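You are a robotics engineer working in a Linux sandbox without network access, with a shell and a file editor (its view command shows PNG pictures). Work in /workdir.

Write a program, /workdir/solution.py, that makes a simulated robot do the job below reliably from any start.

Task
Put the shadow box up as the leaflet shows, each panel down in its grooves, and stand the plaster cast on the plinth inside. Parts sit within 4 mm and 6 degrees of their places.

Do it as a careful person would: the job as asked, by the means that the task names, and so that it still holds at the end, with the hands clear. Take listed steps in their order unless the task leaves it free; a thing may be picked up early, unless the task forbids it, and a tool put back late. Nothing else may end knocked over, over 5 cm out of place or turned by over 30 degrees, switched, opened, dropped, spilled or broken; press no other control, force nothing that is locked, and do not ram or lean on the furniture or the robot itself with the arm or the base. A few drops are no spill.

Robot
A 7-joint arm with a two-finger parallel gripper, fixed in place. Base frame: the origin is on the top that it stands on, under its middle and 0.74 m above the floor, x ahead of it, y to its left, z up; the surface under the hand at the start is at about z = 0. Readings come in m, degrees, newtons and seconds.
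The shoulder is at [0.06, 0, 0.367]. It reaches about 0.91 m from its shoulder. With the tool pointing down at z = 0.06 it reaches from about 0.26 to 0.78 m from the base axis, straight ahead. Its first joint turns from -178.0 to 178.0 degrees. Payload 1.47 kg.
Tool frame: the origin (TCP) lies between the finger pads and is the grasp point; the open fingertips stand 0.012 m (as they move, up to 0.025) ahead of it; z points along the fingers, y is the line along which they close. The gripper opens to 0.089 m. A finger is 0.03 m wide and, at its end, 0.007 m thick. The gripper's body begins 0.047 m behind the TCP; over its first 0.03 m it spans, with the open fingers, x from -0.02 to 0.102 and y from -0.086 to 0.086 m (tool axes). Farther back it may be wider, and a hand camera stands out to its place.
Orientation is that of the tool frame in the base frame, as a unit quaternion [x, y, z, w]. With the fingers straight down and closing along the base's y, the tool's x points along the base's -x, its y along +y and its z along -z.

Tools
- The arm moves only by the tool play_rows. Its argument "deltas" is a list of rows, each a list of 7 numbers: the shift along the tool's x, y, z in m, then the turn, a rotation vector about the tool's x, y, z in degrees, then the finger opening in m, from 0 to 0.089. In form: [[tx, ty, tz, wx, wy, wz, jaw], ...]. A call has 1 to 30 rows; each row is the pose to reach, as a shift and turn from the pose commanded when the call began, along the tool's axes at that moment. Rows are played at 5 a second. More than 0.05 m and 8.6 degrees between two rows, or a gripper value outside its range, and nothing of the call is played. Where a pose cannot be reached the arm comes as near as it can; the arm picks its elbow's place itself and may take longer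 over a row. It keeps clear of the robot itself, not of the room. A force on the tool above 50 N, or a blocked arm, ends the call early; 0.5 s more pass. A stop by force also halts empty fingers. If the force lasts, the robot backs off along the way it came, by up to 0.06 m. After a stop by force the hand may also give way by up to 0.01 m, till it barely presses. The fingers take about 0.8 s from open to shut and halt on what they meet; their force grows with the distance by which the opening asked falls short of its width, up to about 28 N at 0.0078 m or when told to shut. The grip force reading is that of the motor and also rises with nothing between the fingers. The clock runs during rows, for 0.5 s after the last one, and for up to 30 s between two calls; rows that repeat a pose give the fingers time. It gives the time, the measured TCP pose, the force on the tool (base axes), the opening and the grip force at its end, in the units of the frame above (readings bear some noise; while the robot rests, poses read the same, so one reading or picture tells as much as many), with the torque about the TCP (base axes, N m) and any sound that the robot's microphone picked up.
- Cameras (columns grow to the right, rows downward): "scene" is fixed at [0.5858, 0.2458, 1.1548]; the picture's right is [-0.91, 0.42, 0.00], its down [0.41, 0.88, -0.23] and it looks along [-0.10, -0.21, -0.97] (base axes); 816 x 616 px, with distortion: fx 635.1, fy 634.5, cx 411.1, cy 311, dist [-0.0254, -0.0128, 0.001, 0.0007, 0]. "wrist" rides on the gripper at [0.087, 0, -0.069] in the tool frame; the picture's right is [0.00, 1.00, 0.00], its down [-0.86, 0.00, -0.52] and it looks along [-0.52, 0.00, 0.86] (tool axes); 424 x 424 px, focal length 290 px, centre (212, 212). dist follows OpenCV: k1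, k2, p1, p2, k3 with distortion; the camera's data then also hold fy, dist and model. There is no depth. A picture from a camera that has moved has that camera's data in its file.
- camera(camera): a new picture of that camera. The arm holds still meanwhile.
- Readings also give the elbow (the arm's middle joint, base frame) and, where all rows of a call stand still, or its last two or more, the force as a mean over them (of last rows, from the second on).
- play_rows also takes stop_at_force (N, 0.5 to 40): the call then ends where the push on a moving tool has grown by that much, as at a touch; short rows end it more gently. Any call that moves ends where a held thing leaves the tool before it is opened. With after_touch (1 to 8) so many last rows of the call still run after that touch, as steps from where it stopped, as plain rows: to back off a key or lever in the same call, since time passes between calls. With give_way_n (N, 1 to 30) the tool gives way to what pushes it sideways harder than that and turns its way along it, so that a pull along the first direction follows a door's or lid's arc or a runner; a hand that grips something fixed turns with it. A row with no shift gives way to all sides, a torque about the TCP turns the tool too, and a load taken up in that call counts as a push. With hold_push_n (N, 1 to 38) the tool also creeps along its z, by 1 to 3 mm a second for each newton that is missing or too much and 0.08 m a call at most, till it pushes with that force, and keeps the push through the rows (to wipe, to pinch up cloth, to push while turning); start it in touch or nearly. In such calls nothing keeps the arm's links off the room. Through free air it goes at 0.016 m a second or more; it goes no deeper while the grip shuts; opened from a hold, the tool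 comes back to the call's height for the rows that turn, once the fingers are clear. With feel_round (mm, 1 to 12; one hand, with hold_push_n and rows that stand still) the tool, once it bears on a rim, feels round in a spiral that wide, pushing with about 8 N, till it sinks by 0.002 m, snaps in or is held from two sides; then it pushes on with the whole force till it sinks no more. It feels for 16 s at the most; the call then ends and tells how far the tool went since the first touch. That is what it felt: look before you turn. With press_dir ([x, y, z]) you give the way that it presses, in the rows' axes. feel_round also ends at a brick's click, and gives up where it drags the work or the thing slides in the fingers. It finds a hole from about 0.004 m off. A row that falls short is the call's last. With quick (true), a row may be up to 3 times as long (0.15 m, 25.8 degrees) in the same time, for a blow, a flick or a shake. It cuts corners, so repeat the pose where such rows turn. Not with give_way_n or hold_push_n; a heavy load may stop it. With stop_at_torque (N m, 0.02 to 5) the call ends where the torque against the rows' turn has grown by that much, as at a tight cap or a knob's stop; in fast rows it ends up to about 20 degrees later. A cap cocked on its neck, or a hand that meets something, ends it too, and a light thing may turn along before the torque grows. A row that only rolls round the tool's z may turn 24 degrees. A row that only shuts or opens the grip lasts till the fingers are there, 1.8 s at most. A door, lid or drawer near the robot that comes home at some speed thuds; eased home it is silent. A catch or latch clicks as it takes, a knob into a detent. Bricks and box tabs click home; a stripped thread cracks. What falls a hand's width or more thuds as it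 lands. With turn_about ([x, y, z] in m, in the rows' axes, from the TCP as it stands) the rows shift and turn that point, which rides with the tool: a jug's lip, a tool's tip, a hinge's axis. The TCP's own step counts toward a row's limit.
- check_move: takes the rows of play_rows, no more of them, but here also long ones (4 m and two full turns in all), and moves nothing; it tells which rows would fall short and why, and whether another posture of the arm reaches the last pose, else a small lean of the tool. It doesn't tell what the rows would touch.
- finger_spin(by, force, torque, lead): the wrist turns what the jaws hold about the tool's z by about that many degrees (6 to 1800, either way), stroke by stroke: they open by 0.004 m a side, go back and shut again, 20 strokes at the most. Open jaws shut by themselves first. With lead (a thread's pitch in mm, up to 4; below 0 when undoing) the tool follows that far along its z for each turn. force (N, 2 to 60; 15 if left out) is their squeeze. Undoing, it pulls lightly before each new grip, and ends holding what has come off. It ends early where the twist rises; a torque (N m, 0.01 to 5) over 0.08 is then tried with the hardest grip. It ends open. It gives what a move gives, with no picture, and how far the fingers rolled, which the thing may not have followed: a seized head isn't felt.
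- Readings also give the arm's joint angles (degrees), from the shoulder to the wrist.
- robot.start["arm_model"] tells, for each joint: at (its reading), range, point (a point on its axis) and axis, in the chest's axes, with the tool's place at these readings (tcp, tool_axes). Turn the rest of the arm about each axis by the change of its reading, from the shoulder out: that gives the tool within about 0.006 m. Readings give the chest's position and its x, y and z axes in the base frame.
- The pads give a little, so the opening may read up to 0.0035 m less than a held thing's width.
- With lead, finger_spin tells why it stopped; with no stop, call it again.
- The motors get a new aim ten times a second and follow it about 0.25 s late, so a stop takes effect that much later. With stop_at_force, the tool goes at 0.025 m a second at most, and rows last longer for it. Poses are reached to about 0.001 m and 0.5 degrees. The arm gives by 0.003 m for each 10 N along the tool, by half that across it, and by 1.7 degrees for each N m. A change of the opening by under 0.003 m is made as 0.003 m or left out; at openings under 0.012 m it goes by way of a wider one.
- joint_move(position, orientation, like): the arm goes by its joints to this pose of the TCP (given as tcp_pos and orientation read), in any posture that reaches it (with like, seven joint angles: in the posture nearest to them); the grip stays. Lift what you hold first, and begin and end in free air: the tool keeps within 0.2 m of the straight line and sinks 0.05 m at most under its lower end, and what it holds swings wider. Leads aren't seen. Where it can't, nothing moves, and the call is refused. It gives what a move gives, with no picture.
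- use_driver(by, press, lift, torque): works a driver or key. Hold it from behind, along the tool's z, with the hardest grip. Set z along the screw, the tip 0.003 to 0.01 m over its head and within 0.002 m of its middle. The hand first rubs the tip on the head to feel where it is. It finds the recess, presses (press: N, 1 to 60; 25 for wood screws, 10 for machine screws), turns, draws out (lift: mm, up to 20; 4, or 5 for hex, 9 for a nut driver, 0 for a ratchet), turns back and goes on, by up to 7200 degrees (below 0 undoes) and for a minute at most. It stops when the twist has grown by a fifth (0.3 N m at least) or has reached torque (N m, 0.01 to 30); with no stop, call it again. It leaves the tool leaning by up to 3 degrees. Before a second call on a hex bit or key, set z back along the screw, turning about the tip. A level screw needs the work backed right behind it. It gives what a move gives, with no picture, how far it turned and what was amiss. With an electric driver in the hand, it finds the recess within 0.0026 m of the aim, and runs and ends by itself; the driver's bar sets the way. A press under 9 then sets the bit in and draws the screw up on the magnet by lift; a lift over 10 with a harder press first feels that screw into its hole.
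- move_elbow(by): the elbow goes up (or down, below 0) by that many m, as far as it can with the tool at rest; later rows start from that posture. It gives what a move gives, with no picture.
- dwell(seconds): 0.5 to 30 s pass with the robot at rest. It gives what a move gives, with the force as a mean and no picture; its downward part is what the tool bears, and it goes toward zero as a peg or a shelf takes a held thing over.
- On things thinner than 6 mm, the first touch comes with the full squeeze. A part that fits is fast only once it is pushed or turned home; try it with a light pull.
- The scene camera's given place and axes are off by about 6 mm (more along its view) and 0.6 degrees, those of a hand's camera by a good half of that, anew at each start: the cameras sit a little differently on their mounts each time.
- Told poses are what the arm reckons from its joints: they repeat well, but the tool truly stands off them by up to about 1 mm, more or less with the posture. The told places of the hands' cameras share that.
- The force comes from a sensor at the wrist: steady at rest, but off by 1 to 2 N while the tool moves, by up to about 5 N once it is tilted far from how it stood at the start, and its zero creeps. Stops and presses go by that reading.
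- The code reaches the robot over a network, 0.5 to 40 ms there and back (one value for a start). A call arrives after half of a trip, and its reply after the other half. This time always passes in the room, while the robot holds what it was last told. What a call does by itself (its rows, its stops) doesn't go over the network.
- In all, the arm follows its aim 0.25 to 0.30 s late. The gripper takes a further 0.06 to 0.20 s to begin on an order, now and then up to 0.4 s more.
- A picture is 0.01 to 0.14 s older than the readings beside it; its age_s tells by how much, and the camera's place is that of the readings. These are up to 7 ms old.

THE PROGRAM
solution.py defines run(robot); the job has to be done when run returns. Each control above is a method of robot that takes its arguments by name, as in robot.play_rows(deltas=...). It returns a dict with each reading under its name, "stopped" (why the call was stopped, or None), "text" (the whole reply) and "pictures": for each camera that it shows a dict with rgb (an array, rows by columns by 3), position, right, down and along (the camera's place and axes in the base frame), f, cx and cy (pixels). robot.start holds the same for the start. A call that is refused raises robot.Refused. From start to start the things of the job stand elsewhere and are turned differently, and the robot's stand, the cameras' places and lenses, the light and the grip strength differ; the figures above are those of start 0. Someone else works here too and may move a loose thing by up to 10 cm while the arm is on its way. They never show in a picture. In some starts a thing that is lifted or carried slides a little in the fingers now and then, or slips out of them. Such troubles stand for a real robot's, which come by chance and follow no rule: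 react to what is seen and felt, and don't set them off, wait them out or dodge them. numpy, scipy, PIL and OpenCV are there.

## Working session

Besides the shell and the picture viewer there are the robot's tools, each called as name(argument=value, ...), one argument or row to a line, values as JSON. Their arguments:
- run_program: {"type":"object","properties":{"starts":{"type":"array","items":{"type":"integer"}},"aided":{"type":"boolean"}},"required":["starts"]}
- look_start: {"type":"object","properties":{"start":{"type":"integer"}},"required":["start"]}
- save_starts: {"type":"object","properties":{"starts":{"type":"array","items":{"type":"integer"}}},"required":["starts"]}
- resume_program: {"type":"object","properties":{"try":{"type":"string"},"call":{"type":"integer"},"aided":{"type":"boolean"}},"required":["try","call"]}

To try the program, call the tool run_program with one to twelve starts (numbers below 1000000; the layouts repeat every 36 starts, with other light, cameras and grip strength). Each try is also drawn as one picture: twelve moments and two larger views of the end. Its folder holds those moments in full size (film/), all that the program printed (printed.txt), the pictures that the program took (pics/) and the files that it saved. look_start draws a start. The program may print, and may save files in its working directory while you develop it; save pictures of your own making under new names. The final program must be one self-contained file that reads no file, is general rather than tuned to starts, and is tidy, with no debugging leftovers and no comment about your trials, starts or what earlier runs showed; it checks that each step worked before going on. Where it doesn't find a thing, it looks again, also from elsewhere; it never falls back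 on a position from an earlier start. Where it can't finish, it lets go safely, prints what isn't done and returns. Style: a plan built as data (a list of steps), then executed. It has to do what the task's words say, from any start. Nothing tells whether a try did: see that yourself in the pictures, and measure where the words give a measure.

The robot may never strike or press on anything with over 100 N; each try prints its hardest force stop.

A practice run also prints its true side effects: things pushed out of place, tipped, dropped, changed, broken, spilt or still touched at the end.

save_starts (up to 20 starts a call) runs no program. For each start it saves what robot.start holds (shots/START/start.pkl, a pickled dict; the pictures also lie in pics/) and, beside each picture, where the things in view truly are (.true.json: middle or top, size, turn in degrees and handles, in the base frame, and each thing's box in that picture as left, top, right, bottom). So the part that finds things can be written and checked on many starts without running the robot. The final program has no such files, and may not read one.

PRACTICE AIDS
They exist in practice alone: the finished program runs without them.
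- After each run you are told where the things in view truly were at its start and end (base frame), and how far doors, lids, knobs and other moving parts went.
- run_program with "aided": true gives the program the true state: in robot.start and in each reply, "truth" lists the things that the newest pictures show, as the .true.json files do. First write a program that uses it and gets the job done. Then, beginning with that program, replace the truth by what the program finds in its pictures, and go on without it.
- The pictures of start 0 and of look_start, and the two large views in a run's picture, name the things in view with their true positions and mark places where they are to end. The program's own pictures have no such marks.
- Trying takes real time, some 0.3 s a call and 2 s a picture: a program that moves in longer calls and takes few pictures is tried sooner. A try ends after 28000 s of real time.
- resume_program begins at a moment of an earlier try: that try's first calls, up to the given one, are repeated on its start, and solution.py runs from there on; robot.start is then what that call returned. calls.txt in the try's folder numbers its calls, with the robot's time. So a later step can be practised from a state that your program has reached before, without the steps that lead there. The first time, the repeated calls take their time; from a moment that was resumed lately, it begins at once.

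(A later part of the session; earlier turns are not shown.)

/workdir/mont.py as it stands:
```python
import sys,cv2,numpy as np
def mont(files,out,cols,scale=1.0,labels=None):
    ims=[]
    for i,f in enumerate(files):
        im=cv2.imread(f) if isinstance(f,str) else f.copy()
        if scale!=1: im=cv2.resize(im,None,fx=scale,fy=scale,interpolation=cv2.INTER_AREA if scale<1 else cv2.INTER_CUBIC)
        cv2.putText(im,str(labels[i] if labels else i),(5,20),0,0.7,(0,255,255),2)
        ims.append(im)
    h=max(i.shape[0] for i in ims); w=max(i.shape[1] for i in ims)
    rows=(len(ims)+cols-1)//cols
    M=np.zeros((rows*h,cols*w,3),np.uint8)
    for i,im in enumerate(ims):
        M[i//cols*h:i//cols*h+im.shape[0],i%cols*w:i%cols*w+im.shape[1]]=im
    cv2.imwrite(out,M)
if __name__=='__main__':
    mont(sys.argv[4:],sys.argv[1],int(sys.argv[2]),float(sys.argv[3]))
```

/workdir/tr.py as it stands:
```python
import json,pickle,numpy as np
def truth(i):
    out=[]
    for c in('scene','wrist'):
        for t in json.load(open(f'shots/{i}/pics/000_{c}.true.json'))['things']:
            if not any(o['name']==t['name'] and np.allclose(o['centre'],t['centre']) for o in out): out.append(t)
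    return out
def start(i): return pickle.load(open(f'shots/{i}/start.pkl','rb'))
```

```bash
cd /workdir && python3 -c "
from tr import *
for i in range(36):
    for t in truth(i):
        if t['tilt']>3: print(i,t['name'],t['centre'],t['yaw'],t['tilt'],t['foot_top_z'], [k for k in t if k not in ('name','centre','yaw','tilt','foot_top_z','size','box')])
for i in range(36):
    s=start(i); p=s['pictures']['scene']
    print(i,s['tcp_pos'],s['orientation'],s['joint angles'],p['position'],p['along'],p['f'],p['rgb'].shape,s['pictures']['wrist']['f'],s['pictures']['wrist']['rgb'].shape, s['pictures']['wrist'].get('dist'))
"
python3 -c "
from mont import mont
l=[24,26,31,33,34,35,11,13,25]
mont([f'shots/{i}/pics/000_scene.png' for i in l],'tmp/m1.png',3,0.8,l)
"
```

```text
1 tie rail [0.741, -0.022, 0.009] -31.0 9 [0.0, 0.018] []
3 turning plinth [0.494, -0.07, 0.016] 179.0 9 [0.0, 0.031] []
4 tie rail [0.201, -0.657, 0.011] -82.0 4 [0.0, 0.022] []
5 turning plinth [0.523, -0.026, 0.015] -78.0 9 [-0.001, 0.032] []
7 turning plinth [0.519, 0.059, 0.016] -29.0 9 [-0.002, 0.033] []
10 turning plinth [0.308, 0.429, 0.015] -128.0 9 [-0.001, 0.031] []
12 tie rail [0.203, -0.556, 0.01] 60.0 6 [0.0, 0.021] []
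12 turning plinth [0.525, 0.091, 0.015] -53.0 8 [-0.002, 0.032] []
14 tie rail [0.595, -0.325, 0.01] 123.0 10 [0.0, 0.02] []
15 tie rail [0.19, -0.584, 0.009] 96.0 11 [0.0, 0.018] []
17 tie rail [0.572, -0.296, 0.011] -31.0 10 [0.0, 0.021] []
17 plaster cast [0.139, 0.514, 0.023] 32.0 95 [-0.01, 0.056] []
20 tie rail [0.2, -0.566, 0.01] 65.0 6 [0.0, 0.02] []
20 turning plinth [0.52, 0.019, 0.016] 53.0 9 [-0.002, 0.033] []
22 turning plinth [0.522, 0.139, 0.015] 36.0 9 [-0.002, 0.032] []
23 tie rail [0.185, -0.586, 0.01] 115.0 6 [0.0, 0.019] []
23 turning plinth [0.523, -0.045, 0.015] -58.0 9 [-0.002, 0.032] []
25 tie rail [0.496, -0.425, 0.011] 87.0 4 [0.0, 0.021] []
26 plaster cast [0.304, 0.276, 0.023] -174.0 81 [-0.012, 0.057] []
27 turning plinth [0.522, 0.081, 0.015] -105.0 9 [-0.001, 0.032] []
31 turning plinth [0.521, -0.018, 0.016] -28.0 11 [-0.002, 0.035] []
31 plaster cast [0.232, 0.275, 0.023] -174.0 95 [-0.01, 0.055] []
33 tie rail [0.211, -0.493, 0.01] -83.0 15 [0.0, 0.021] []
35 plaster cast [0.153, 0.264, 0.023] 124.0 80 [-0.008, 0.055] []
0 [0.4189, -0.1979, 0.3159] [-0.001, 1.0, 0.0, 0.0] [-39.2, -10.8, 9.8, 130.2, 2.1, 60.4, 149.3] [0.5858 0.2458 1.1548] [-0.0988 -0.2122 -0.9722] 635.1 (616, 816, 3) 289.8 (424, 424, 3) None
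1 [0.3927, 0.1703, 0.2998] [0.0, 1.0, 0.0, 0.0] [57.5, -19.0, -28.5, 138.5, -10.5, 58.8, -144.2] [0.7445 0.1917 1.1379] [-0.16   -0.0921 -0.9828] 656.9 (616, 816, 3) 289.8 (424, 424, 3) None
2 [0.4754, 0.0102, 0.3448] [-0.003, 1.0, -0.001, 0.0] [84.0, -38.9, -67.3, 123.3, -36.5, 77.1, -148.6] [0.5817 0.2449 1.1107] [-0.1405 -0.1866 -0.9723] 667.7 (616, 816, 3) 289.8 (424, 424, 3) None
3 [0.4599, -0.0521, 0.3041] [0.0, 1.0, 0.0, 0.0] [-94.7, -51.7, 70.2, 128.8, 48.6, 79.6, 133.5] [ 0.5564 -0.491   1.0905] [-0.1752  0.1446 -0.9739] 526.6 (616, 816, 3) 289.8 (424, 424, 3) None
4 [0.3131, -0.2959, 0.2976] [0.0, 1.0, -0.001, 0.0] [-54.8, -13.5, 5.1, 136.2, 1.4, 57.2, 129.5] [ 0.8489 -0.1121  1.4086] [-0.3416 -0.1337 -0.9303] 811.3 (616, 816, 3) 289.8 (424, 424, 3) None
5 [0.4626, 0.0196, 0.2872] [0.001, 1.0, 0.0, 0.001] [76.3, -28.4, -67.4, 133.0, -29.8, 62.1, -153.3] [ 0.6415 -0.3955  1.0926] [-0.2009  0.08   -0.9763] 661.9 (616, 816, 3) 289.8 (424, 424, 3) None
6 [0.2738, -0.2769, 0.3091] [0.001, 1.0, 0.0, 0.0] [-58.6, -22.4, 5.8, 141.9, 2.5, 60.4, 125.6] [ 0.5199 -0.3384  1.0908] [-0.0717  0.1049 -0.9919] 492.2 (616, 816, 3) 289.8 (424, 424, 3) None
7 [0.4627, 0.015, 0.2819] [0.001, 1.0, 0.0, 0.0] [78.4, -30.9, -69.7, 133.3, -32.8, 62.7, -151.7] [0.8836 0.2661 0.835 ] [-0.4653 -0.5026 -0.7286] 593.1 (616, 816, 3) 289.8 (424, 424, 3) None
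8 [0.4521, 0.0972, 0.3492] [0.002, 1.0, 0.0, -0.001] [93.9, -40.3, -64.3, 124.8, -36.5, 78.2, -135.1] [0.9922 0.2534 0.7929] [-0.5668 -0.4775 -0.6714] 615.4 (616, 816, 3) 289.8 (424, 424, 3) None
9 [0.3137, -0.2667, 0.2755] [-0.001, 1.0, -0.001, 0.0] [-51.7, -16.0, 5.1, 142.4, 1.7, 53.5, 132.1] [0.7997 0.1197 1.4131] [-0.3046 -0.2189 -0.927 ] 765.1 (616, 816, 3) 289.8 (424, 424, 3) None
10 [0.3814, 0.1318, 0.365] [0.0, 1.0, 0.0, 0.001] [68.0, -33.1, -37.4, 134.2, -20.3, 74.1, -138.9] [0.8589 0.2343 1.4425] [-0.2801 -0.0911 -0.9556] 811.3 (616, 816, 3) 289.8 (424, 424, 3) None
11 [0.4604, 0.0495, 0.3436] [0.0, 1.0, 0.0, 0.001] [89.3, -43.8, -65.3, 125.3, -39.8, 79.5, -139.6] [0.9521 0.0829 1.4454] [-0.2837 -0.05   -0.9576] 767.7 (616, 816, 3) 289.8 (424, 424, 3) None
12 [0.4513, 0.1039, 0.3147] [0.0, 1.0, 0.0, 0.001] [92.1, -35.1, -66.8, 129.3, -34.3, 69.9, -137.2] [ 0.7293 -0.5749  1.4007] [-0.2345  0.202  -0.9509] 811.3 (616, 816, 3) 289.8 (424, 424, 3) None
13 [0.3913, -0.0193, 0.3503] [0.0, 1.0, 0.0, 0.0] [50.4, -40.6, -43.0, 138.0, -27.3, 75.9, -157.7] [0.5046 0.2845 1.1071] [-7.000e-04 -1.931e-01 -9.812e-01] 533.3 (616, 816, 3) 289.8 (424, 424, 3) None
14 [0.3216, -0.1815, 0.2875] [-0.001, 1.0, 0.0, 0.001] [-51.2, -28.6, 15.4, 149.6, 8.7, 58.4, 137.7] [0.3056 1.0333 1.1018] [ 0.1147 -0.6907 -0.714 ] 811.3 (616, 816, 3) 289.8 (424, 424, 3) None
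15 [0.3669, -0.3474, 0.3348] [0.0, 1.0, 0.0, 0.0] [-49.3, -1.4, 0.8, 117.2, 0.0, 64.1, 131.5] [ 0.6272 -0.2498  1.1273] [-0.2735 -0.0343 -0.9613] 647.9 (616, 816, 3) 289.8 (424, 424, 3) None
16 [0.2643, -0.3136, 0.2755] [0.001, 1.0, 0.0, 0.0] [-62.2, -14.7, 5.1, 141.1, 1.6, 53.5, 121.9] [ 0.7654 -0.139   1.1121] [-0.3809 -0.1144 -0.9175] 646.3 (616, 816, 3) 289.8 (424, 424, 3) None
17 [0.4534, -0.0919, 0.3535] [-0.002, 1.0, 0.002, 0.0] [-100.3, -50.4, 64.9, 123.1, 44.5, 85.8, 129.0] [0.5766 0.4294 1.1606] [-0.0544 -0.3197 -0.946 ] 578.1 (616, 816, 3) 289.8 (424, 424, 3) None
18 [0.3185, 0.2533, 0.2645] [-0.001, 1.0, -0.001, 0.0] [39.4, -16.1, 4.9, 144.4, 1.7, 51.7, -136.9] [0.4571 0.6291 1.4053] [ 0.0325 -0.3744 -0.9267] 749.0 (616, 816, 3) 289.8 (424, 424, 3) None
19 [0.3759, -0.2387, 0.3436] [0.0, 1.0, -0.001, 0.0] [-50.6, -15.1, 12.4, 129.5, 3.5, 65.2, 140.0] [ 0.6252 -0.4211  1.0976] [-0.2102  0.1801 -0.9609] 506.5 (616, 816, 3) 289.8 (424, 424, 3) None
20 [0.295, -0.2846, 0.2847] [0.0, 1.0, 0.0, 0.0] [-55.6, -16.5, 5.0, 141.2, 1.7, 55.3, 128.2] [ 0.5423 -0.9469  0.8099] [-0.2144  0.6802 -0.701 ] 616.2 (616, 816, 3) 289.8 (424, 424, 3) None
21 [0.353, 0.36, 0.2828] [0.0, 1.0, 0.0, 0.0] [45.1, 1.7, 5.8, 122.5, -0.2, 55.7, -128.9] [0.5763 0.4218 1.4661] [-0.0653 -0.2729 -0.9598] 811.3 (616, 816, 3) 289.8 (424, 424, 3) None
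22 [0.498, -0.1927, 0.28] [0.001, 1.0, 0.0, 0.0] [-11.7, 4.7, -12.3, 119.6, 1.2, 55.9, 155.5] [ 0.7846 -0.1388  1.3984] [-0.3255 -0.0286 -0.9451] 811.3 (616, 816, 3) 289.8 (424, 424, 3) None
23 [0.4614, -0.0343, 0.3318] [0.0, 1.0, 0.0, -0.001] [82.9, 60.8, -113.8, 124.8, 52.9, 90.7, 131.6] [ 0.6479 -0.5251  1.0914] [-0.2394  0.1593 -0.9578] 552.4 (616, 816, 3) 289.8 (424, 424, 3) None
24 [0.4483, -0.2251, 0.3069] [0.0, 1.0, 0.001, 0.001] [-2.7, -3.0, -27.0, 123.4, -1.5, 59.3, 151.0] [ 0.5343 -0.1323  1.1265] [-0.1905 -0.107  -0.9758] 571.6 (616, 816, 3) 289.8 (424, 424, 3) None
25 [0.4625, 0.0064, 0.3102] [0.0, 1.0, 0.0, 0.0] [66.3, -24.3, -59.4, 131.2, -23.3, 63.7, -160.0] [ 0.6639 -0.6997  1.3742] [-0.2094  0.2766 -0.9379] 735.6 (616, 816, 3) 289.8 (424, 424, 3) None
26 [0.4875, -0.2179, 0.3014] [0.0, 1.0, 0.0, 0.0] [-32.8, 3.4, 5.9, 117.3, -0.4, 59.3, 153.3] [ 0.7057 -0.3502  1.4899] [-0.1837  0.0624 -0.981 ] 811.3 (616, 816, 3) 289.8 (424, 424, 3) None
27 [0.2133, -0.3234, 0.3294] [0.001, 1.0, 0.0, 0.001] [-69.0, -21.8, 4.0, 138.1, 1.7, 63.6, 113.9] [ 0.5598 -0.2826  1.1029] [-0.1079  0.0545 -0.9927] 586.1 (616, 816, 3) 289.8 (424, 424, 3) None
28 [0.4623, 0.0286, 0.2814] [0.001, 1.0, 0.0, 0.001] [78.9, -29.0, -68.8, 133.5, -30.9, 61.6, -151.2] [ 0.5698 -0.3988  1.1548] [-0.1661  0.1039 -0.9806] 491.2 (616, 816, 3) 289.8 (424, 424, 3) None
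29 [0.4867, -0.2203, 0.2685] [0.0, 1.0, -0.001, 0.001] [-28.4, 5.7, 1.1, 120.3, -0.2, 54.0, 152.8] [ 0.581  -0.3101  1.1277] [-0.1414  0.0275 -0.9896] 698.4 (616, 816, 3) 289.8 (424, 424, 3) None
30 [0.4623, 0.025, 0.2597] [-0.001, 1.0, 0.0, 0.0] [86.0, -36.8, -75.6, 134.4, -40.6, 63.0, -145.0] [ 1.3026 -0.05    1.1698] [-0.6669  0.095  -0.739 ] 811.3 (616, 816, 3) 289.8 (424, 424, 3) None
31 [0.5009, -0.1843, 0.2686] [0.001, 1.0, 0.001, 0.0] [-17.3, 5.3, -5.5, 120.7, 0.7, 54.1, 156.8] [ 0.6673 -0.2285  1.1194] [-0.3138 -0.024  -0.9492] 616.1 (616, 816, 3) 289.8 (424, 424, 3) None
32 [0.4627, 0.0145, 0.2628] [0.001, 1.0, 0.0, 0.0] [84.5, -37.5, -75.1, 134.1, -40.9, 63.9, -146.0] [ 0.5587 -0.4917  1.0702] [-0.1415  0.1413 -0.9798] 578.0 (616, 816, 3) 289.8 (424, 424, 3) None
33 [0.382, 0.0723, 0.3576] [0.0, 1.0, 0.0, 0.0] [72.2, -44.8, -45.9, 136.7, -30.9, 79.7, -137.8] [0.7253 0.0897 1.3925] [-0.231  -0.2541 -0.9392] 761.8 (616, 816, 3) 289.8 (424, 424, 3) None
34 [0.4579, -0.0704, 0.2867] [-0.002, 1.0, 0.0, 0.0] [-98.7, -53.9, 72.4, 130.1, 51.7, 78.9, 129.1] [0.6373 0.5517 1.4187] [-0.1184 -0.3802 -0.9173] 811.3 (616, 816, 3) 289.8 (424, 424, 3) None
35 [0.3115, -0.1822, 0.2883] [0.001, 1.0, 0.002, -0.001] [-51.5, -30.1, 14.6, 150.6, 8.6, 59.2, 136.8] [ 0.7057 -0.2695  1.1424] [-0.2425  0.0037 -0.9702] 652.7 (616, 816, 3) 289.8 (424, 424, 3) None
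```

View /workdir/tmp/m1.png

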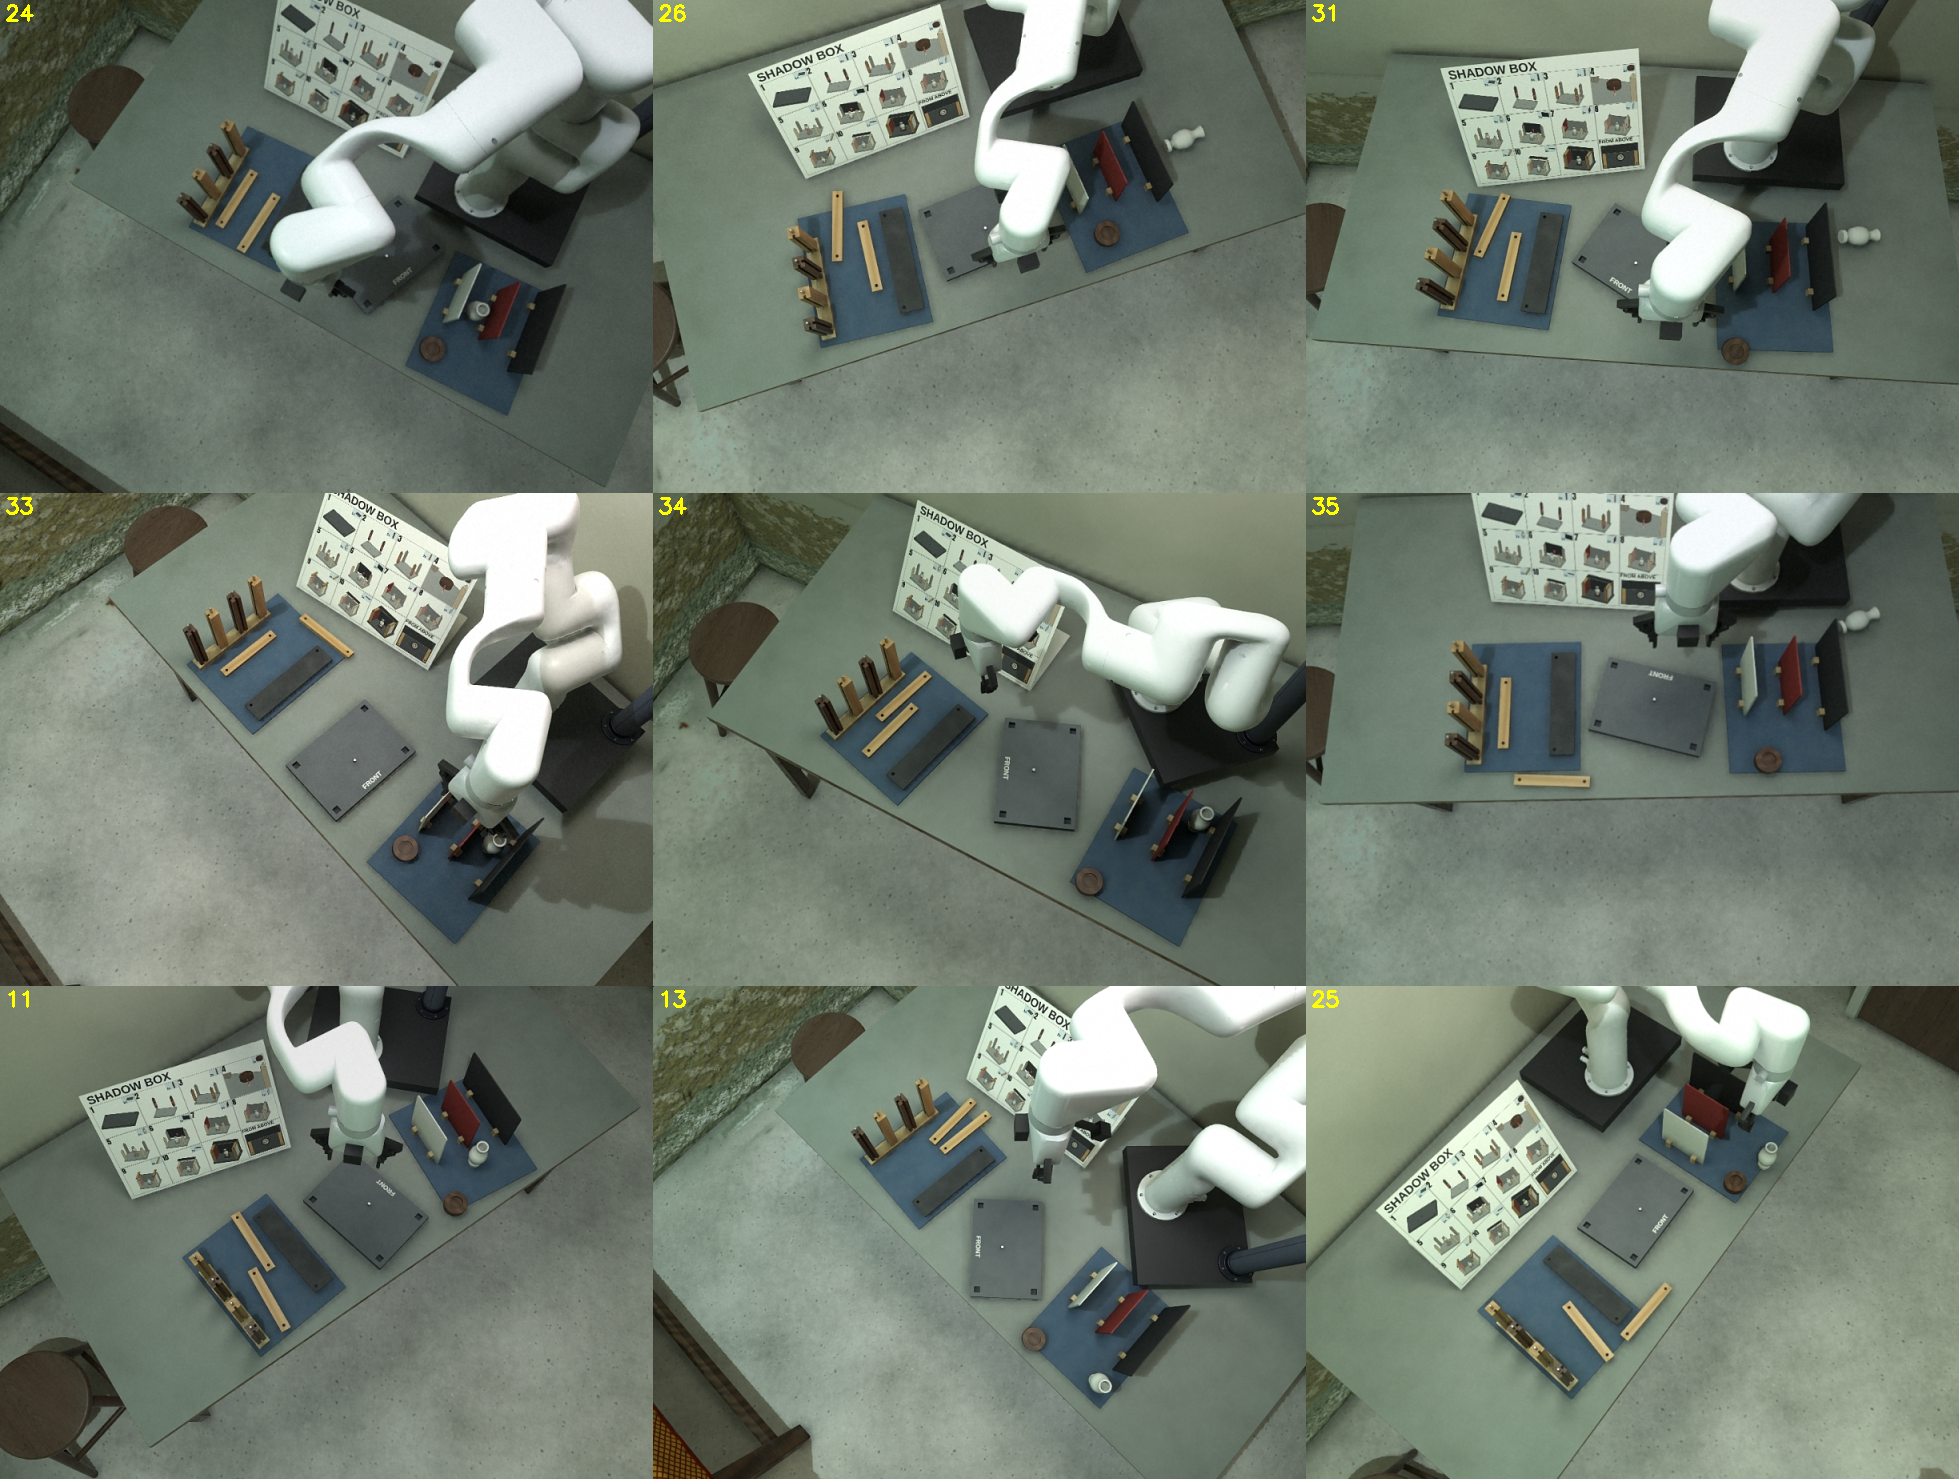

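```bash
cd /workdir && cat > lib0.py <<'E'
import numpy as np, cv2, pickle, time
from scipy.spatial.transform import Rotation as Rot
def down(yaw, tilt=0):
    """tool pointing down, its x along yaw (deg); tilt leans z toward -x"""
    a=np.radians(yaw); x=np.array([np.cos(a),np.sin(a),0]); z=np.array([0,0,-1.]); R=np.c_[x,np.cross(z,x),z]
    return R@Rot.from_euler('y',-tilt,degrees=True).as_matrix()
CAM=np.array([0.087,0,-0.069]); ALONG=np.array([-0.516,0,0.8564])
def view(target,dist,R):
    return np.array(target)-R@(CAM+ALONG*dist)
def jm(robot,p,R,like=None):
    kw={} if like is None else dict(like=like)
    r=robot.joint_move(position=[float(v) for v in p],orientation=[float(v) for v in Rot.from_matrix(R).as_quat()],**kw)
    print(r['text'].replace('\n','; '))
    return r
def snap(robot,name,cam='wrist'):
    r=robot.camera(camera=cam)
    pickle.dump(r,open(name+'.pkl','wb'))
    return r
E
cat > exp1.py <<'E'
def run(robot):
    T={t['name']:t for t in robot.start['truth']}
    L=np.array([0.289,-0.328,0.133]); a=np.radians(44)
    n=np.array([np.cos(a),np.sin(a),0]); side=np.array([-np.sin(a),np.cos(a),0]); up=-n*0.58+np.array([0,0,0.81])
    R=down(44,20)
    jm(robot,[0.42,-0.1,0.4],down(44))
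    jm(robot,view(L,0.36,R),R); r=snap(robot,'l'); print(r['text'], r.keys())
    k=0
    for v in (0.075,-0.01,-0.085):
        for u in (-0.15,-0.05,0.05,0.15):
            try:
                jm(robot,view(L+side*u+up*v,0.18,R),R); snap(robot,'l%d'%k)
            except robot.Refused as e: print('refused',e)
            k+=1
E
cat lib0.py exp1.py > solution.py
```

```text
(no output)
```

run_program(
  starts=[0],
  aided=true,
)

```text
start 0: the program ran to its end; ended at 23 s after 27 calls; force stops 0; side effects: none; picture: runs/004_start0/film.png
truly, at the start (base frame, m): stage floor middle [0.412, 0.066, 0.014], turned 59.0 degrees; corner post middle [0.797, -0.126, 0.099], turned 136.0 degrees; corner post middle [0.707, -0.219, 0.099], turned 136.0 degrees; end post middle [0.752, -0.173, 0.099], turned 136.0 degrees; end post middle [0.661, -0.265, 0.099], turned 136.0 degrees; back panel middle [0.104, 0.353, 0.083], turned -137.0 degrees; side panel middle [0.166, 0.287, 0.083], turned -137.0 degrees; side panel middle [0.227, 0.221, 0.083], turned -137.0 degrees; tie rail middle [0.7, -0.138, 0.011], turned 46.0 degrees; tie rail middle [0.643, -0.115, 0.011], turned -134.0 degrees; roof shade middle [0.575, -0.076, 0.017], turned -134.0 degrees; turning plinth middle [0.35, 0.37, 0.017], turned 143.0 degrees; plaster cast middle [0.222, 0.497, 0.052], turned 5.0 degrees; leaflet middle [0.289, -0.328, 0.133], turned 134.0 degrees; parts board middle [0.639, -0.139, 0.011], turned 136.0 degrees
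truly, at the end (base frame, m): stage floor middle [0.412, 0.066, 0.014], turned 59.0 degrees; corner post middle [0.797, -0.126, 0.099], turned 136.0 degrees; corner post middle [0.707, -0.219, 0.099], turned 136.0 degrees; end post middle [0.752, -0.173, 0.099], turned 136.0 degrees; end post middle [0.661, -0.265, 0.099], turned 136.0 degrees; back panel middle [0.104, 0.353, 0.083], turned -137.0 degrees; side panel middle [0.166, 0.287, 0.083], turned -137.0 degrees; side panel middle [0.227, 0.221, 0.083], turned -137.0 degrees; tie rail middle [0.7, -0.138, 0.011], turned 46.0 degrees; tie rail middle [0.643, -0.115, 0.011], turned -134.0 degrees; roof shade middle [0.575, -0.076, 0.017], turned -134.0 degrees; turning plinth middle [0.35, 0.37, 0.017], turned 143.0 degrees; plaster cast middle [0.222, 0.497, 0.052], turned 5.0 degrees; leaflet middle [0.289, -0.328, 0.133], turned 134.0 degrees; parts board middle [0.639, -0.139, 0.011], turned 136.0 degrees
; elbow: [0.1302, -0.0591, 0.6499]; chest position: [-0.0001, 0.0001, 0.3669]; chest axes: [[1.0, 0.0, 0.0], [0.0, 1.0, 0.0], [0.0, 0.0, 1.0]]
time_s: 15.6; tcp_pos: [0.2828, -0.2639, 0.2031]; orientation: [0.913, 0.369, -0.162, 0.068]; force: [0.4, -0.3, 0.0]; wrist_torque: [0.03, 0.07, -0.05]; opening: 0.0889; gripper_force: 0.0; joint angles: [-38.1, -9.7, -2.0, 150.7, -29.7, 44.8, -61.7]; elbow: [0.0608, -0.003, 0.665]; chest position: [-0.0001, 0.0001, 0.3669]; chest axes: [[1.0, 0.0, 0.0], [0.0, 1.0, 0.0], [0.0, 0.0, 1.0]]
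time_s: 16.8; tcp_pos: [0.2139, -0.1917, 0.2028]; orientation: [0.913, 0.369, -0.162, 0.067]; force: [0.2, -0.1, 0.3]; wrist_torque: [0.04, 0.03, -0.05]; opening: 0.0889; gripper_force: 0.0; joint angles: [-12.5, -34.5, -25.7, 167.3, -41.6, 57.3, -50.5]; elbow: [-0.0691, 0.0049, 0.6351]; chest position: [-0.0001, 0.0001, 0.3669]; chest axes: [[1.0, 0.0, 0.0], [0.0, 1.0, 0.0], [0.0, 0.0, 1.0]]
time_s: 19.1; tcp_pos: [0.4541, -0.3781, 0.1426]; orientation: [0.912, 0.37, -0.163, 0.066]; force: [0.5, -0.2, 0.2]; wrist_torque: [0.03, 0.05, -0.04]; opening: 0.0889; gripper_force: 0.1; joint angles: [-39.2, 31.5, 2.1, 106.6, -28.7, 48.8, -61.2]; elbow: [0.2141, -0.124, 0.5891]; chest position: [-0.0001, 0.0001, 0.3669]; chest axes: [[1.0, 0.0, 0.0], [0.0, 1.0, 0.0], [0.0, 0.0, 1.0]]
time_s: 20.3; tcp_pos: [0.3839, -0.3052, 0.1423]; orientation: [0.912, 0.371, -0.163, 0.068]; force: [0.6, 0.1, -0.3]; wrist_torque: [-0.02, 0.09, -0.03]; opening: 0.0889; gripper_force: 0.1; joint angles: [-37.7, 16.7, 1.5, 130.0, -32.0, 41.3, -54.7]; elbow: [0.1669, -0.0807, 0.6332]; chest position: [-0.0001, 0.0001, 0.3669]; chest axes: [[1.0, 0.0, 0.0], [0.0, 1.0, 0.0], [0.0, 0.0, 1.0]]
time_s: 21.5; tcp_pos: [0.3138, -0.2336, 0.1421]; orientation: [0.913, 0.37, -0.16, 0.066]; force: [0.4, -0.1, 0.3]; wrist_torque: [0.03, 0.05, -0.05]; opening: 0.0889; gripper_force: 0.0; joint angles: [-36.3, 2.1, 1.8, 150.0, -34.0, 36.8, -49.6]; elbow: [0.1121, -0.0358, 0.658]; chest position: [-0.0001, 0.0001, 0.3669]; chest axes: [[1.0, 0.0, 0.0], [0.0, 1.0, 0.0], [0.0, 0.0, 1.0]]
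time_s: 22.8; tcp_pos: [0.2457, -0.1616, 0.1419]; orientation: [0.912, 0.371, -0.16, 0.068]; force: [0.4, 0.0, -0.2]; wrist_torque: [0.01, 0.06, -0.05]; opening: 0.0889; gripper_force: 0.1; joint angles: [-17.5, -15.1, -13.4, 167.9, -38.3, 38.7, -41.8]; elbow: [0.0309, -0.0041, 0.6631]; chest position: [-0.0001, 0.0001, 0.3669]; chest axes: [[1.0, 0.0, 0.0], [0.0, 1.0, 0.0], [0.0, 0.0, 1.0]]
```

```bash
cd /workdir && ls -R runs/004_start0 | head -70; head -c 1500 runs/004_start0/printed.txt; cat runs/004_start0/calls.txt | head; python3 mont.py tmp/m1.png 4 1.15 $(ls runs/004_start0/pics/*wrist.png | tail -12)
```

```text
runs/004_start0:
calls.txt
film
film.png
l.pkl
l0.pkl
l1.pkl
l10.pkl
l11.pkl
l2.pkl
l3.pkl
l4.pkl
l5.pkl
l6.pkl
l7.pkl
l8.pkl
l9.pkl
pics
printed.txt
solution.py

runs/004_start0/film:
00_0s.png
01_0s.png
02_6s.png
03_6s.png
04_11s.png
05_11s.png
06_17s.png
07_17s.png
08_23s.png
09_23s.png
10_23s.png
11_23s.png

runs/004_start0/pics:
000_scene.json
000_scene.png
000_wrist.json
000_wrist.png
004_wrist.json
004_wrist.png
006_wrist.json
006_wrist.png
008_wrist.json
008_wrist.png
010_wrist.json
010_wrist.png
013_wrist.json
013_wrist.png
015_wrist.json
015_wrist.png
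017_wrist.json
017_wrist.png
019_wrist.json
019_wrist.png
022_wrist.json
022_wrist.png
024_wrist.json
024_wrist.png
026_wrist.json
026_wrist.png
028_wrist.json
028_wrist.png
031_wrist.json
031_wrist.png
time_s: 4.4; tcp_pos: [0.4201, -0.0997, 0.4]; orientation: [0.927, 0.375, 0.002, 0.001]; force: [0.0, 0.0, 0.4]; wrist_torque: [0.01, 0.0, 0.0]; opening: 0.0889; gripper_force: 0.2; joint angles: [44.3, -33.2, -46.7, 124.3, -23.9, 80.6, -37.3]; elbow: [-0.0069, -0.1181, 0.6321]; chest position: [-0.0001, 0.0001, 0.3669]; chest axes: [[1.0, 0.0, 0.0], [0.0, 1.0, 0.0], [0.0, 0.0, 1.0]]
time_s: 5.7; tcp_pos: [0.4141, -0.2072, 0.324]; orientation: [0.914, 0.368, -0.159, 0.063]; force: [0.5, -0.2, -0.1]; wrist_torque: [0.03, 0.08, -0.06]; opening: 0.0889; gripper_force: 0.2; joint angles: [22.5, -6.4, -41.8, 122.6, -22.7, 73.1, -53.9]; elbow: [0.079, -0.03, 0.6631]; chest position: [-0.0001, 0.0001, 0.3669]; chest axes: [[1.0, 0.0, 0.0], [0.0, 1.0, 0.0], [0.0, 0.0, 1.0]]
taken dict_keys(['stopped', 'text', 'taken', 'truth', 'pictures'])
time_s: 7.3; tcp_pos: [0.3866, -0.4423, 0.2717]; orientation: [0.913, 0.368, -0.16, 0.065]; force: [0.3, 0.0, 0.1]; wrist_torque: [0.01, 0.03, -0.03]; opening: 0.0889; gripper_force: 0.2; joint angles: [-12.4, 22.1, -38.5, 105.6, -7.6, 56.1, -88.4]; elbow: [0.198, -0.064, 0.6229]; chest position: [-0.0001, -0.0, 0.3669]; chest axes: [[1.0, -0.0001, 0.0], [0.0001, 1.0, 0.0], [0.0, 0.0, 1.0]]
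time_s: 8.6; tcp_pos: [0.3168, -0.3697, 0.2719]; orientation: [0.914, 0.367, -0.16, 0.064]; force: [0.4, -0.3, -0.2]; wrist_torque: [0.04, 0.07, -0.06]; opening: 0.0889; gripper_force: 0.0; joint angles: [-27.2, 0.1, -19.7, 127.9, -24.7, 54.4, -75.8]; elbow: [0.1 4.4 s joint_move
2 5.7 s joint_move
3 5.8 s camera
4 7.3 s joint_move
5 7.4 s camera
6 8.6 s joint_move
7 8.6 s camera
8 9.8 s joint_move
9 9.8 s camera
10 11.0 s joint_move
```

View /workdir/tmp/m1.png

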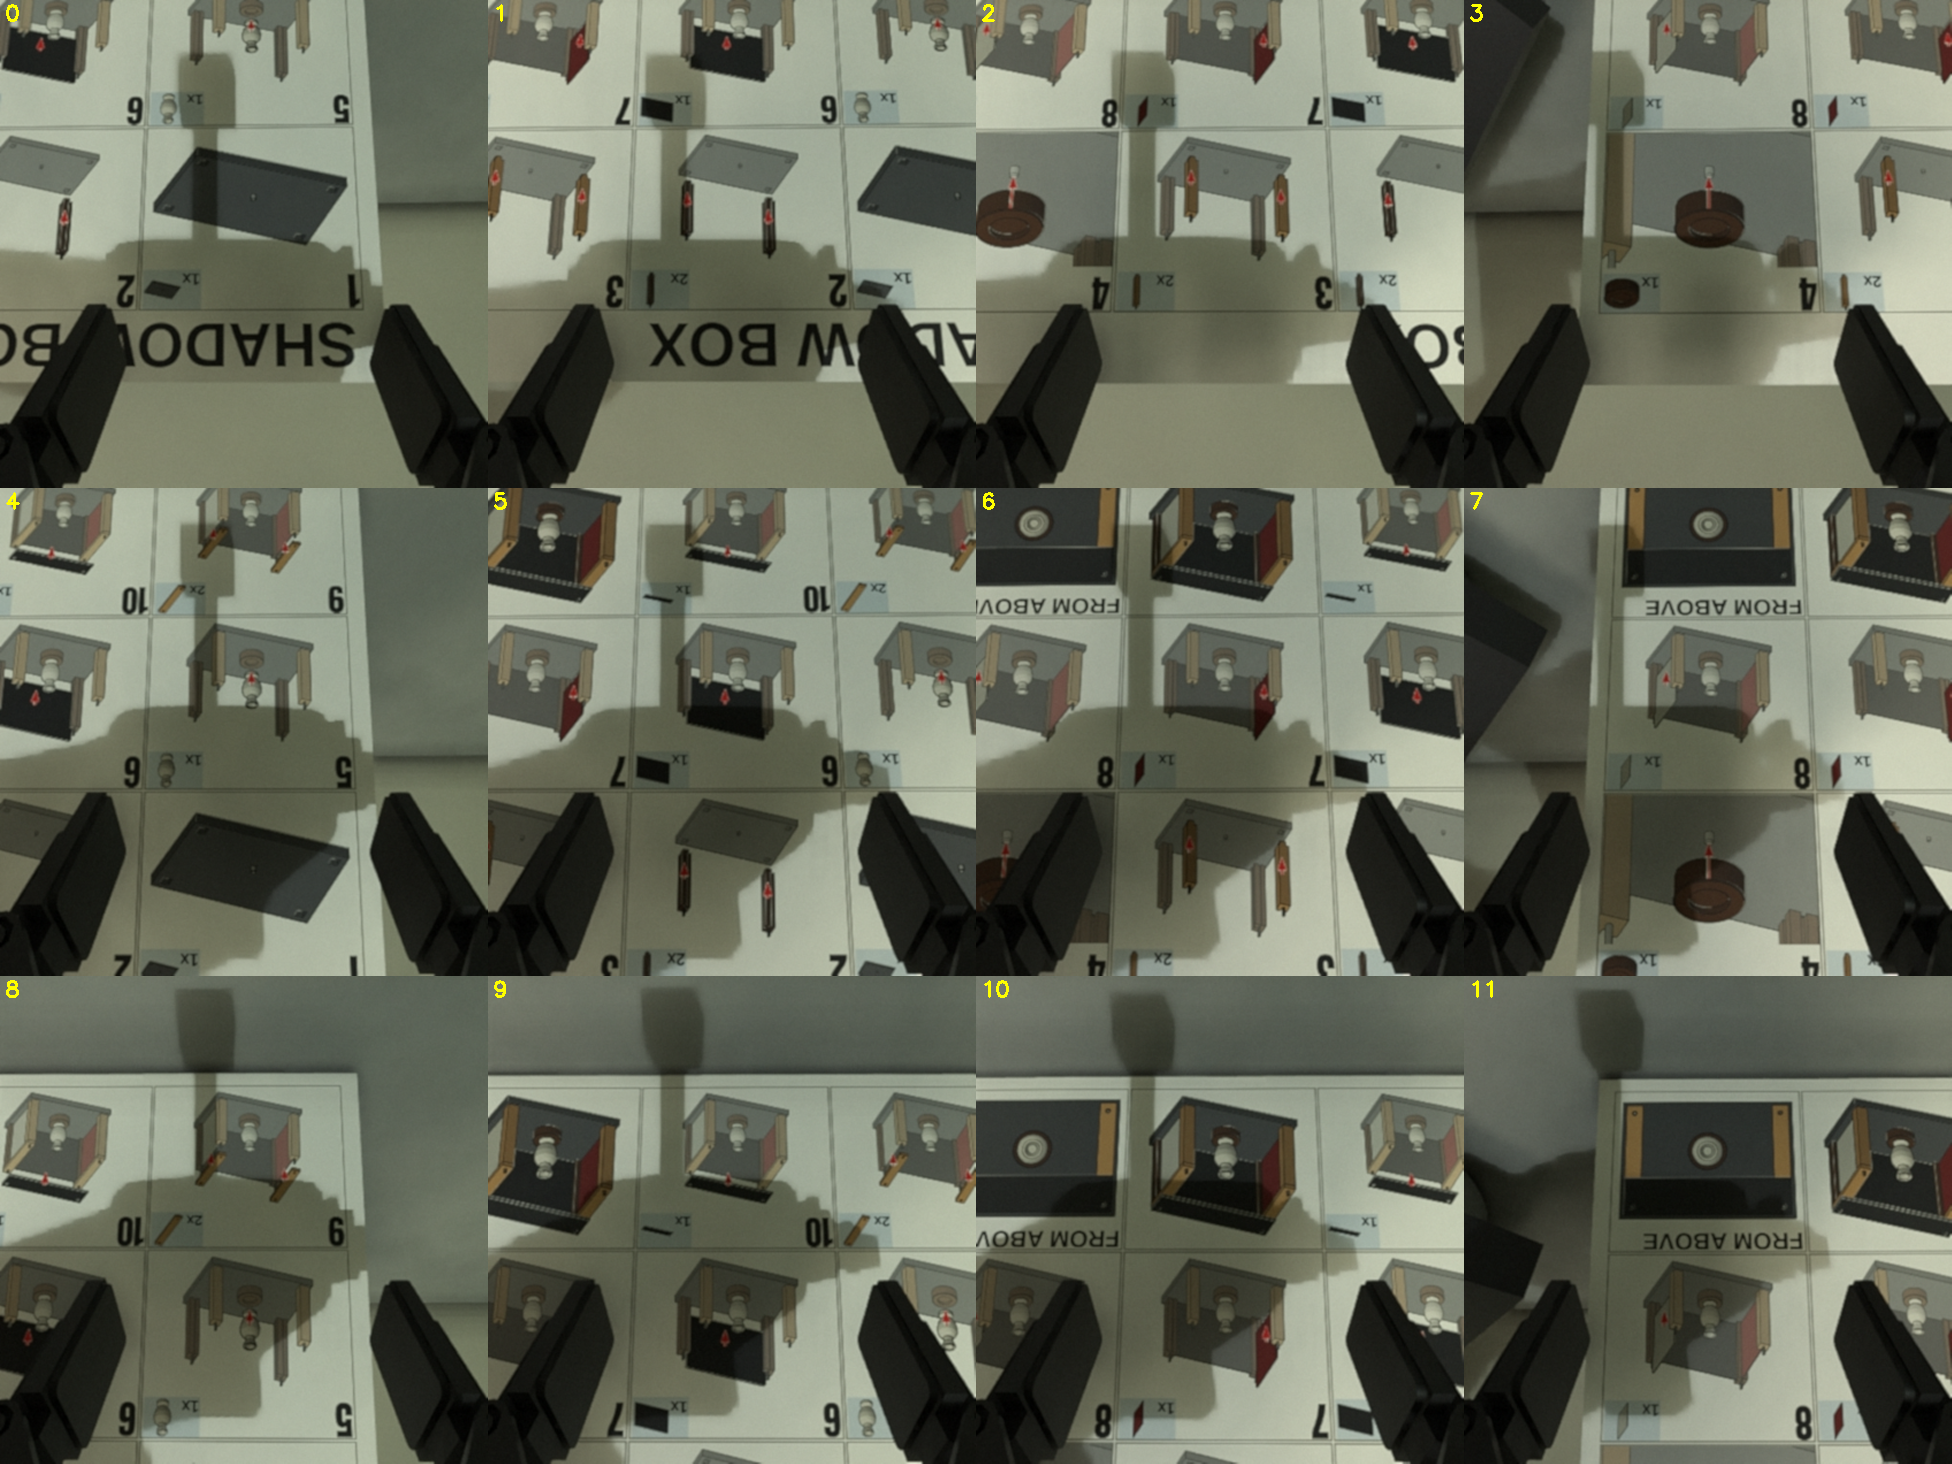

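View /workdir/runs/004_start0/film.png

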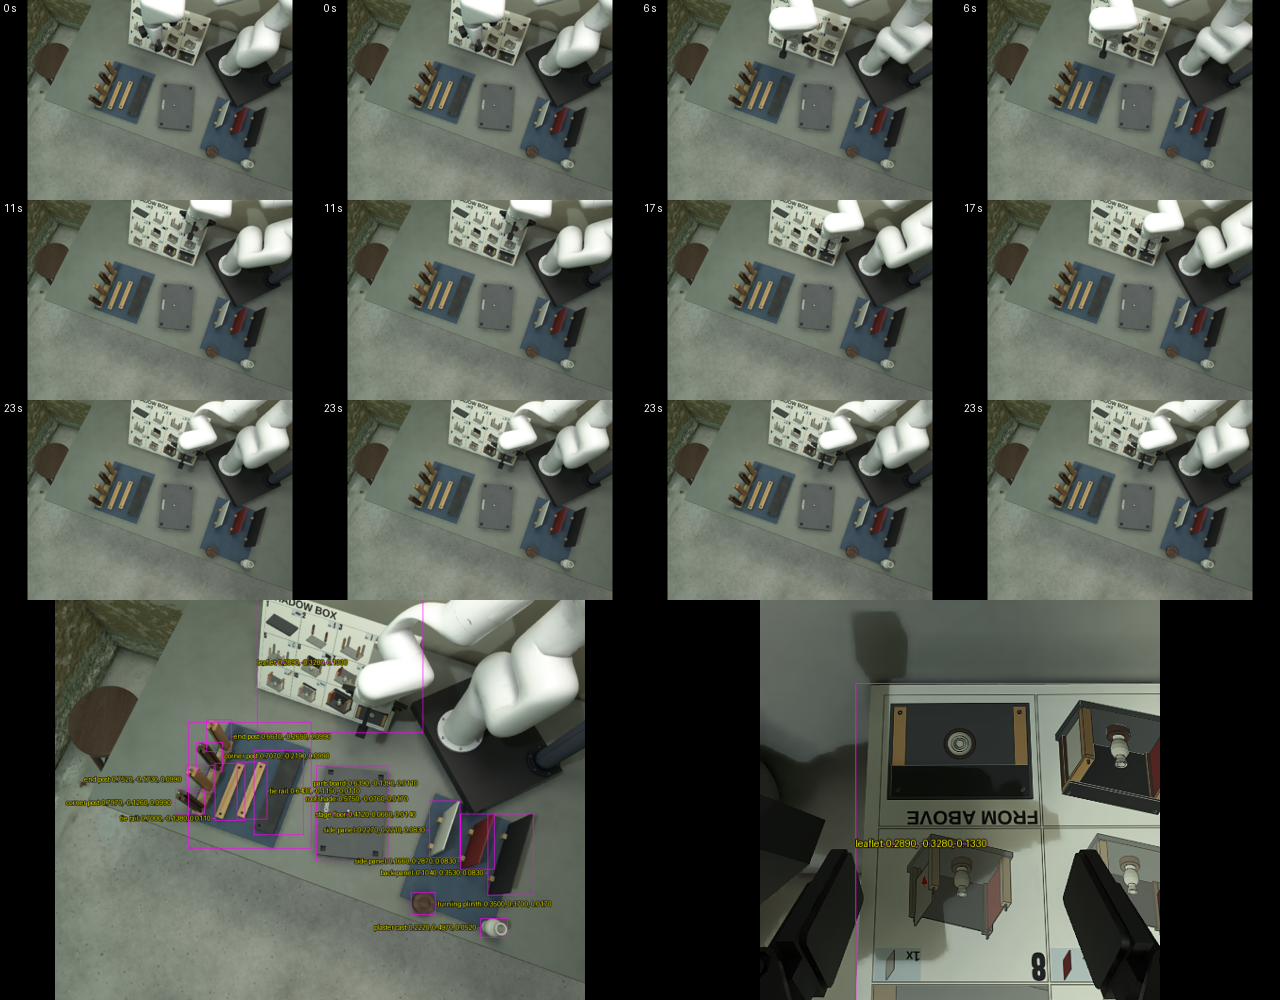

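```bash
cd /workdir && python3 -c "
import cv2,glob,numpy as np
from mont import mont
f=sorted(glob.glob('runs/004_start0/pics/*wrist.png'))[-12:]
ims=[]
for i,x in enumerate(f):
    im=cv2.imread(x)[85:280,110:320]; im=cv2.rotate(im,cv2.ROTATE_180)
    im=(255*(im/255.)**0.6).astype(np.uint8); ims.append(im)
mont(ims,'tmp/m1.png',4,2.3,['']*12)
"
```

```text
(no output)
```

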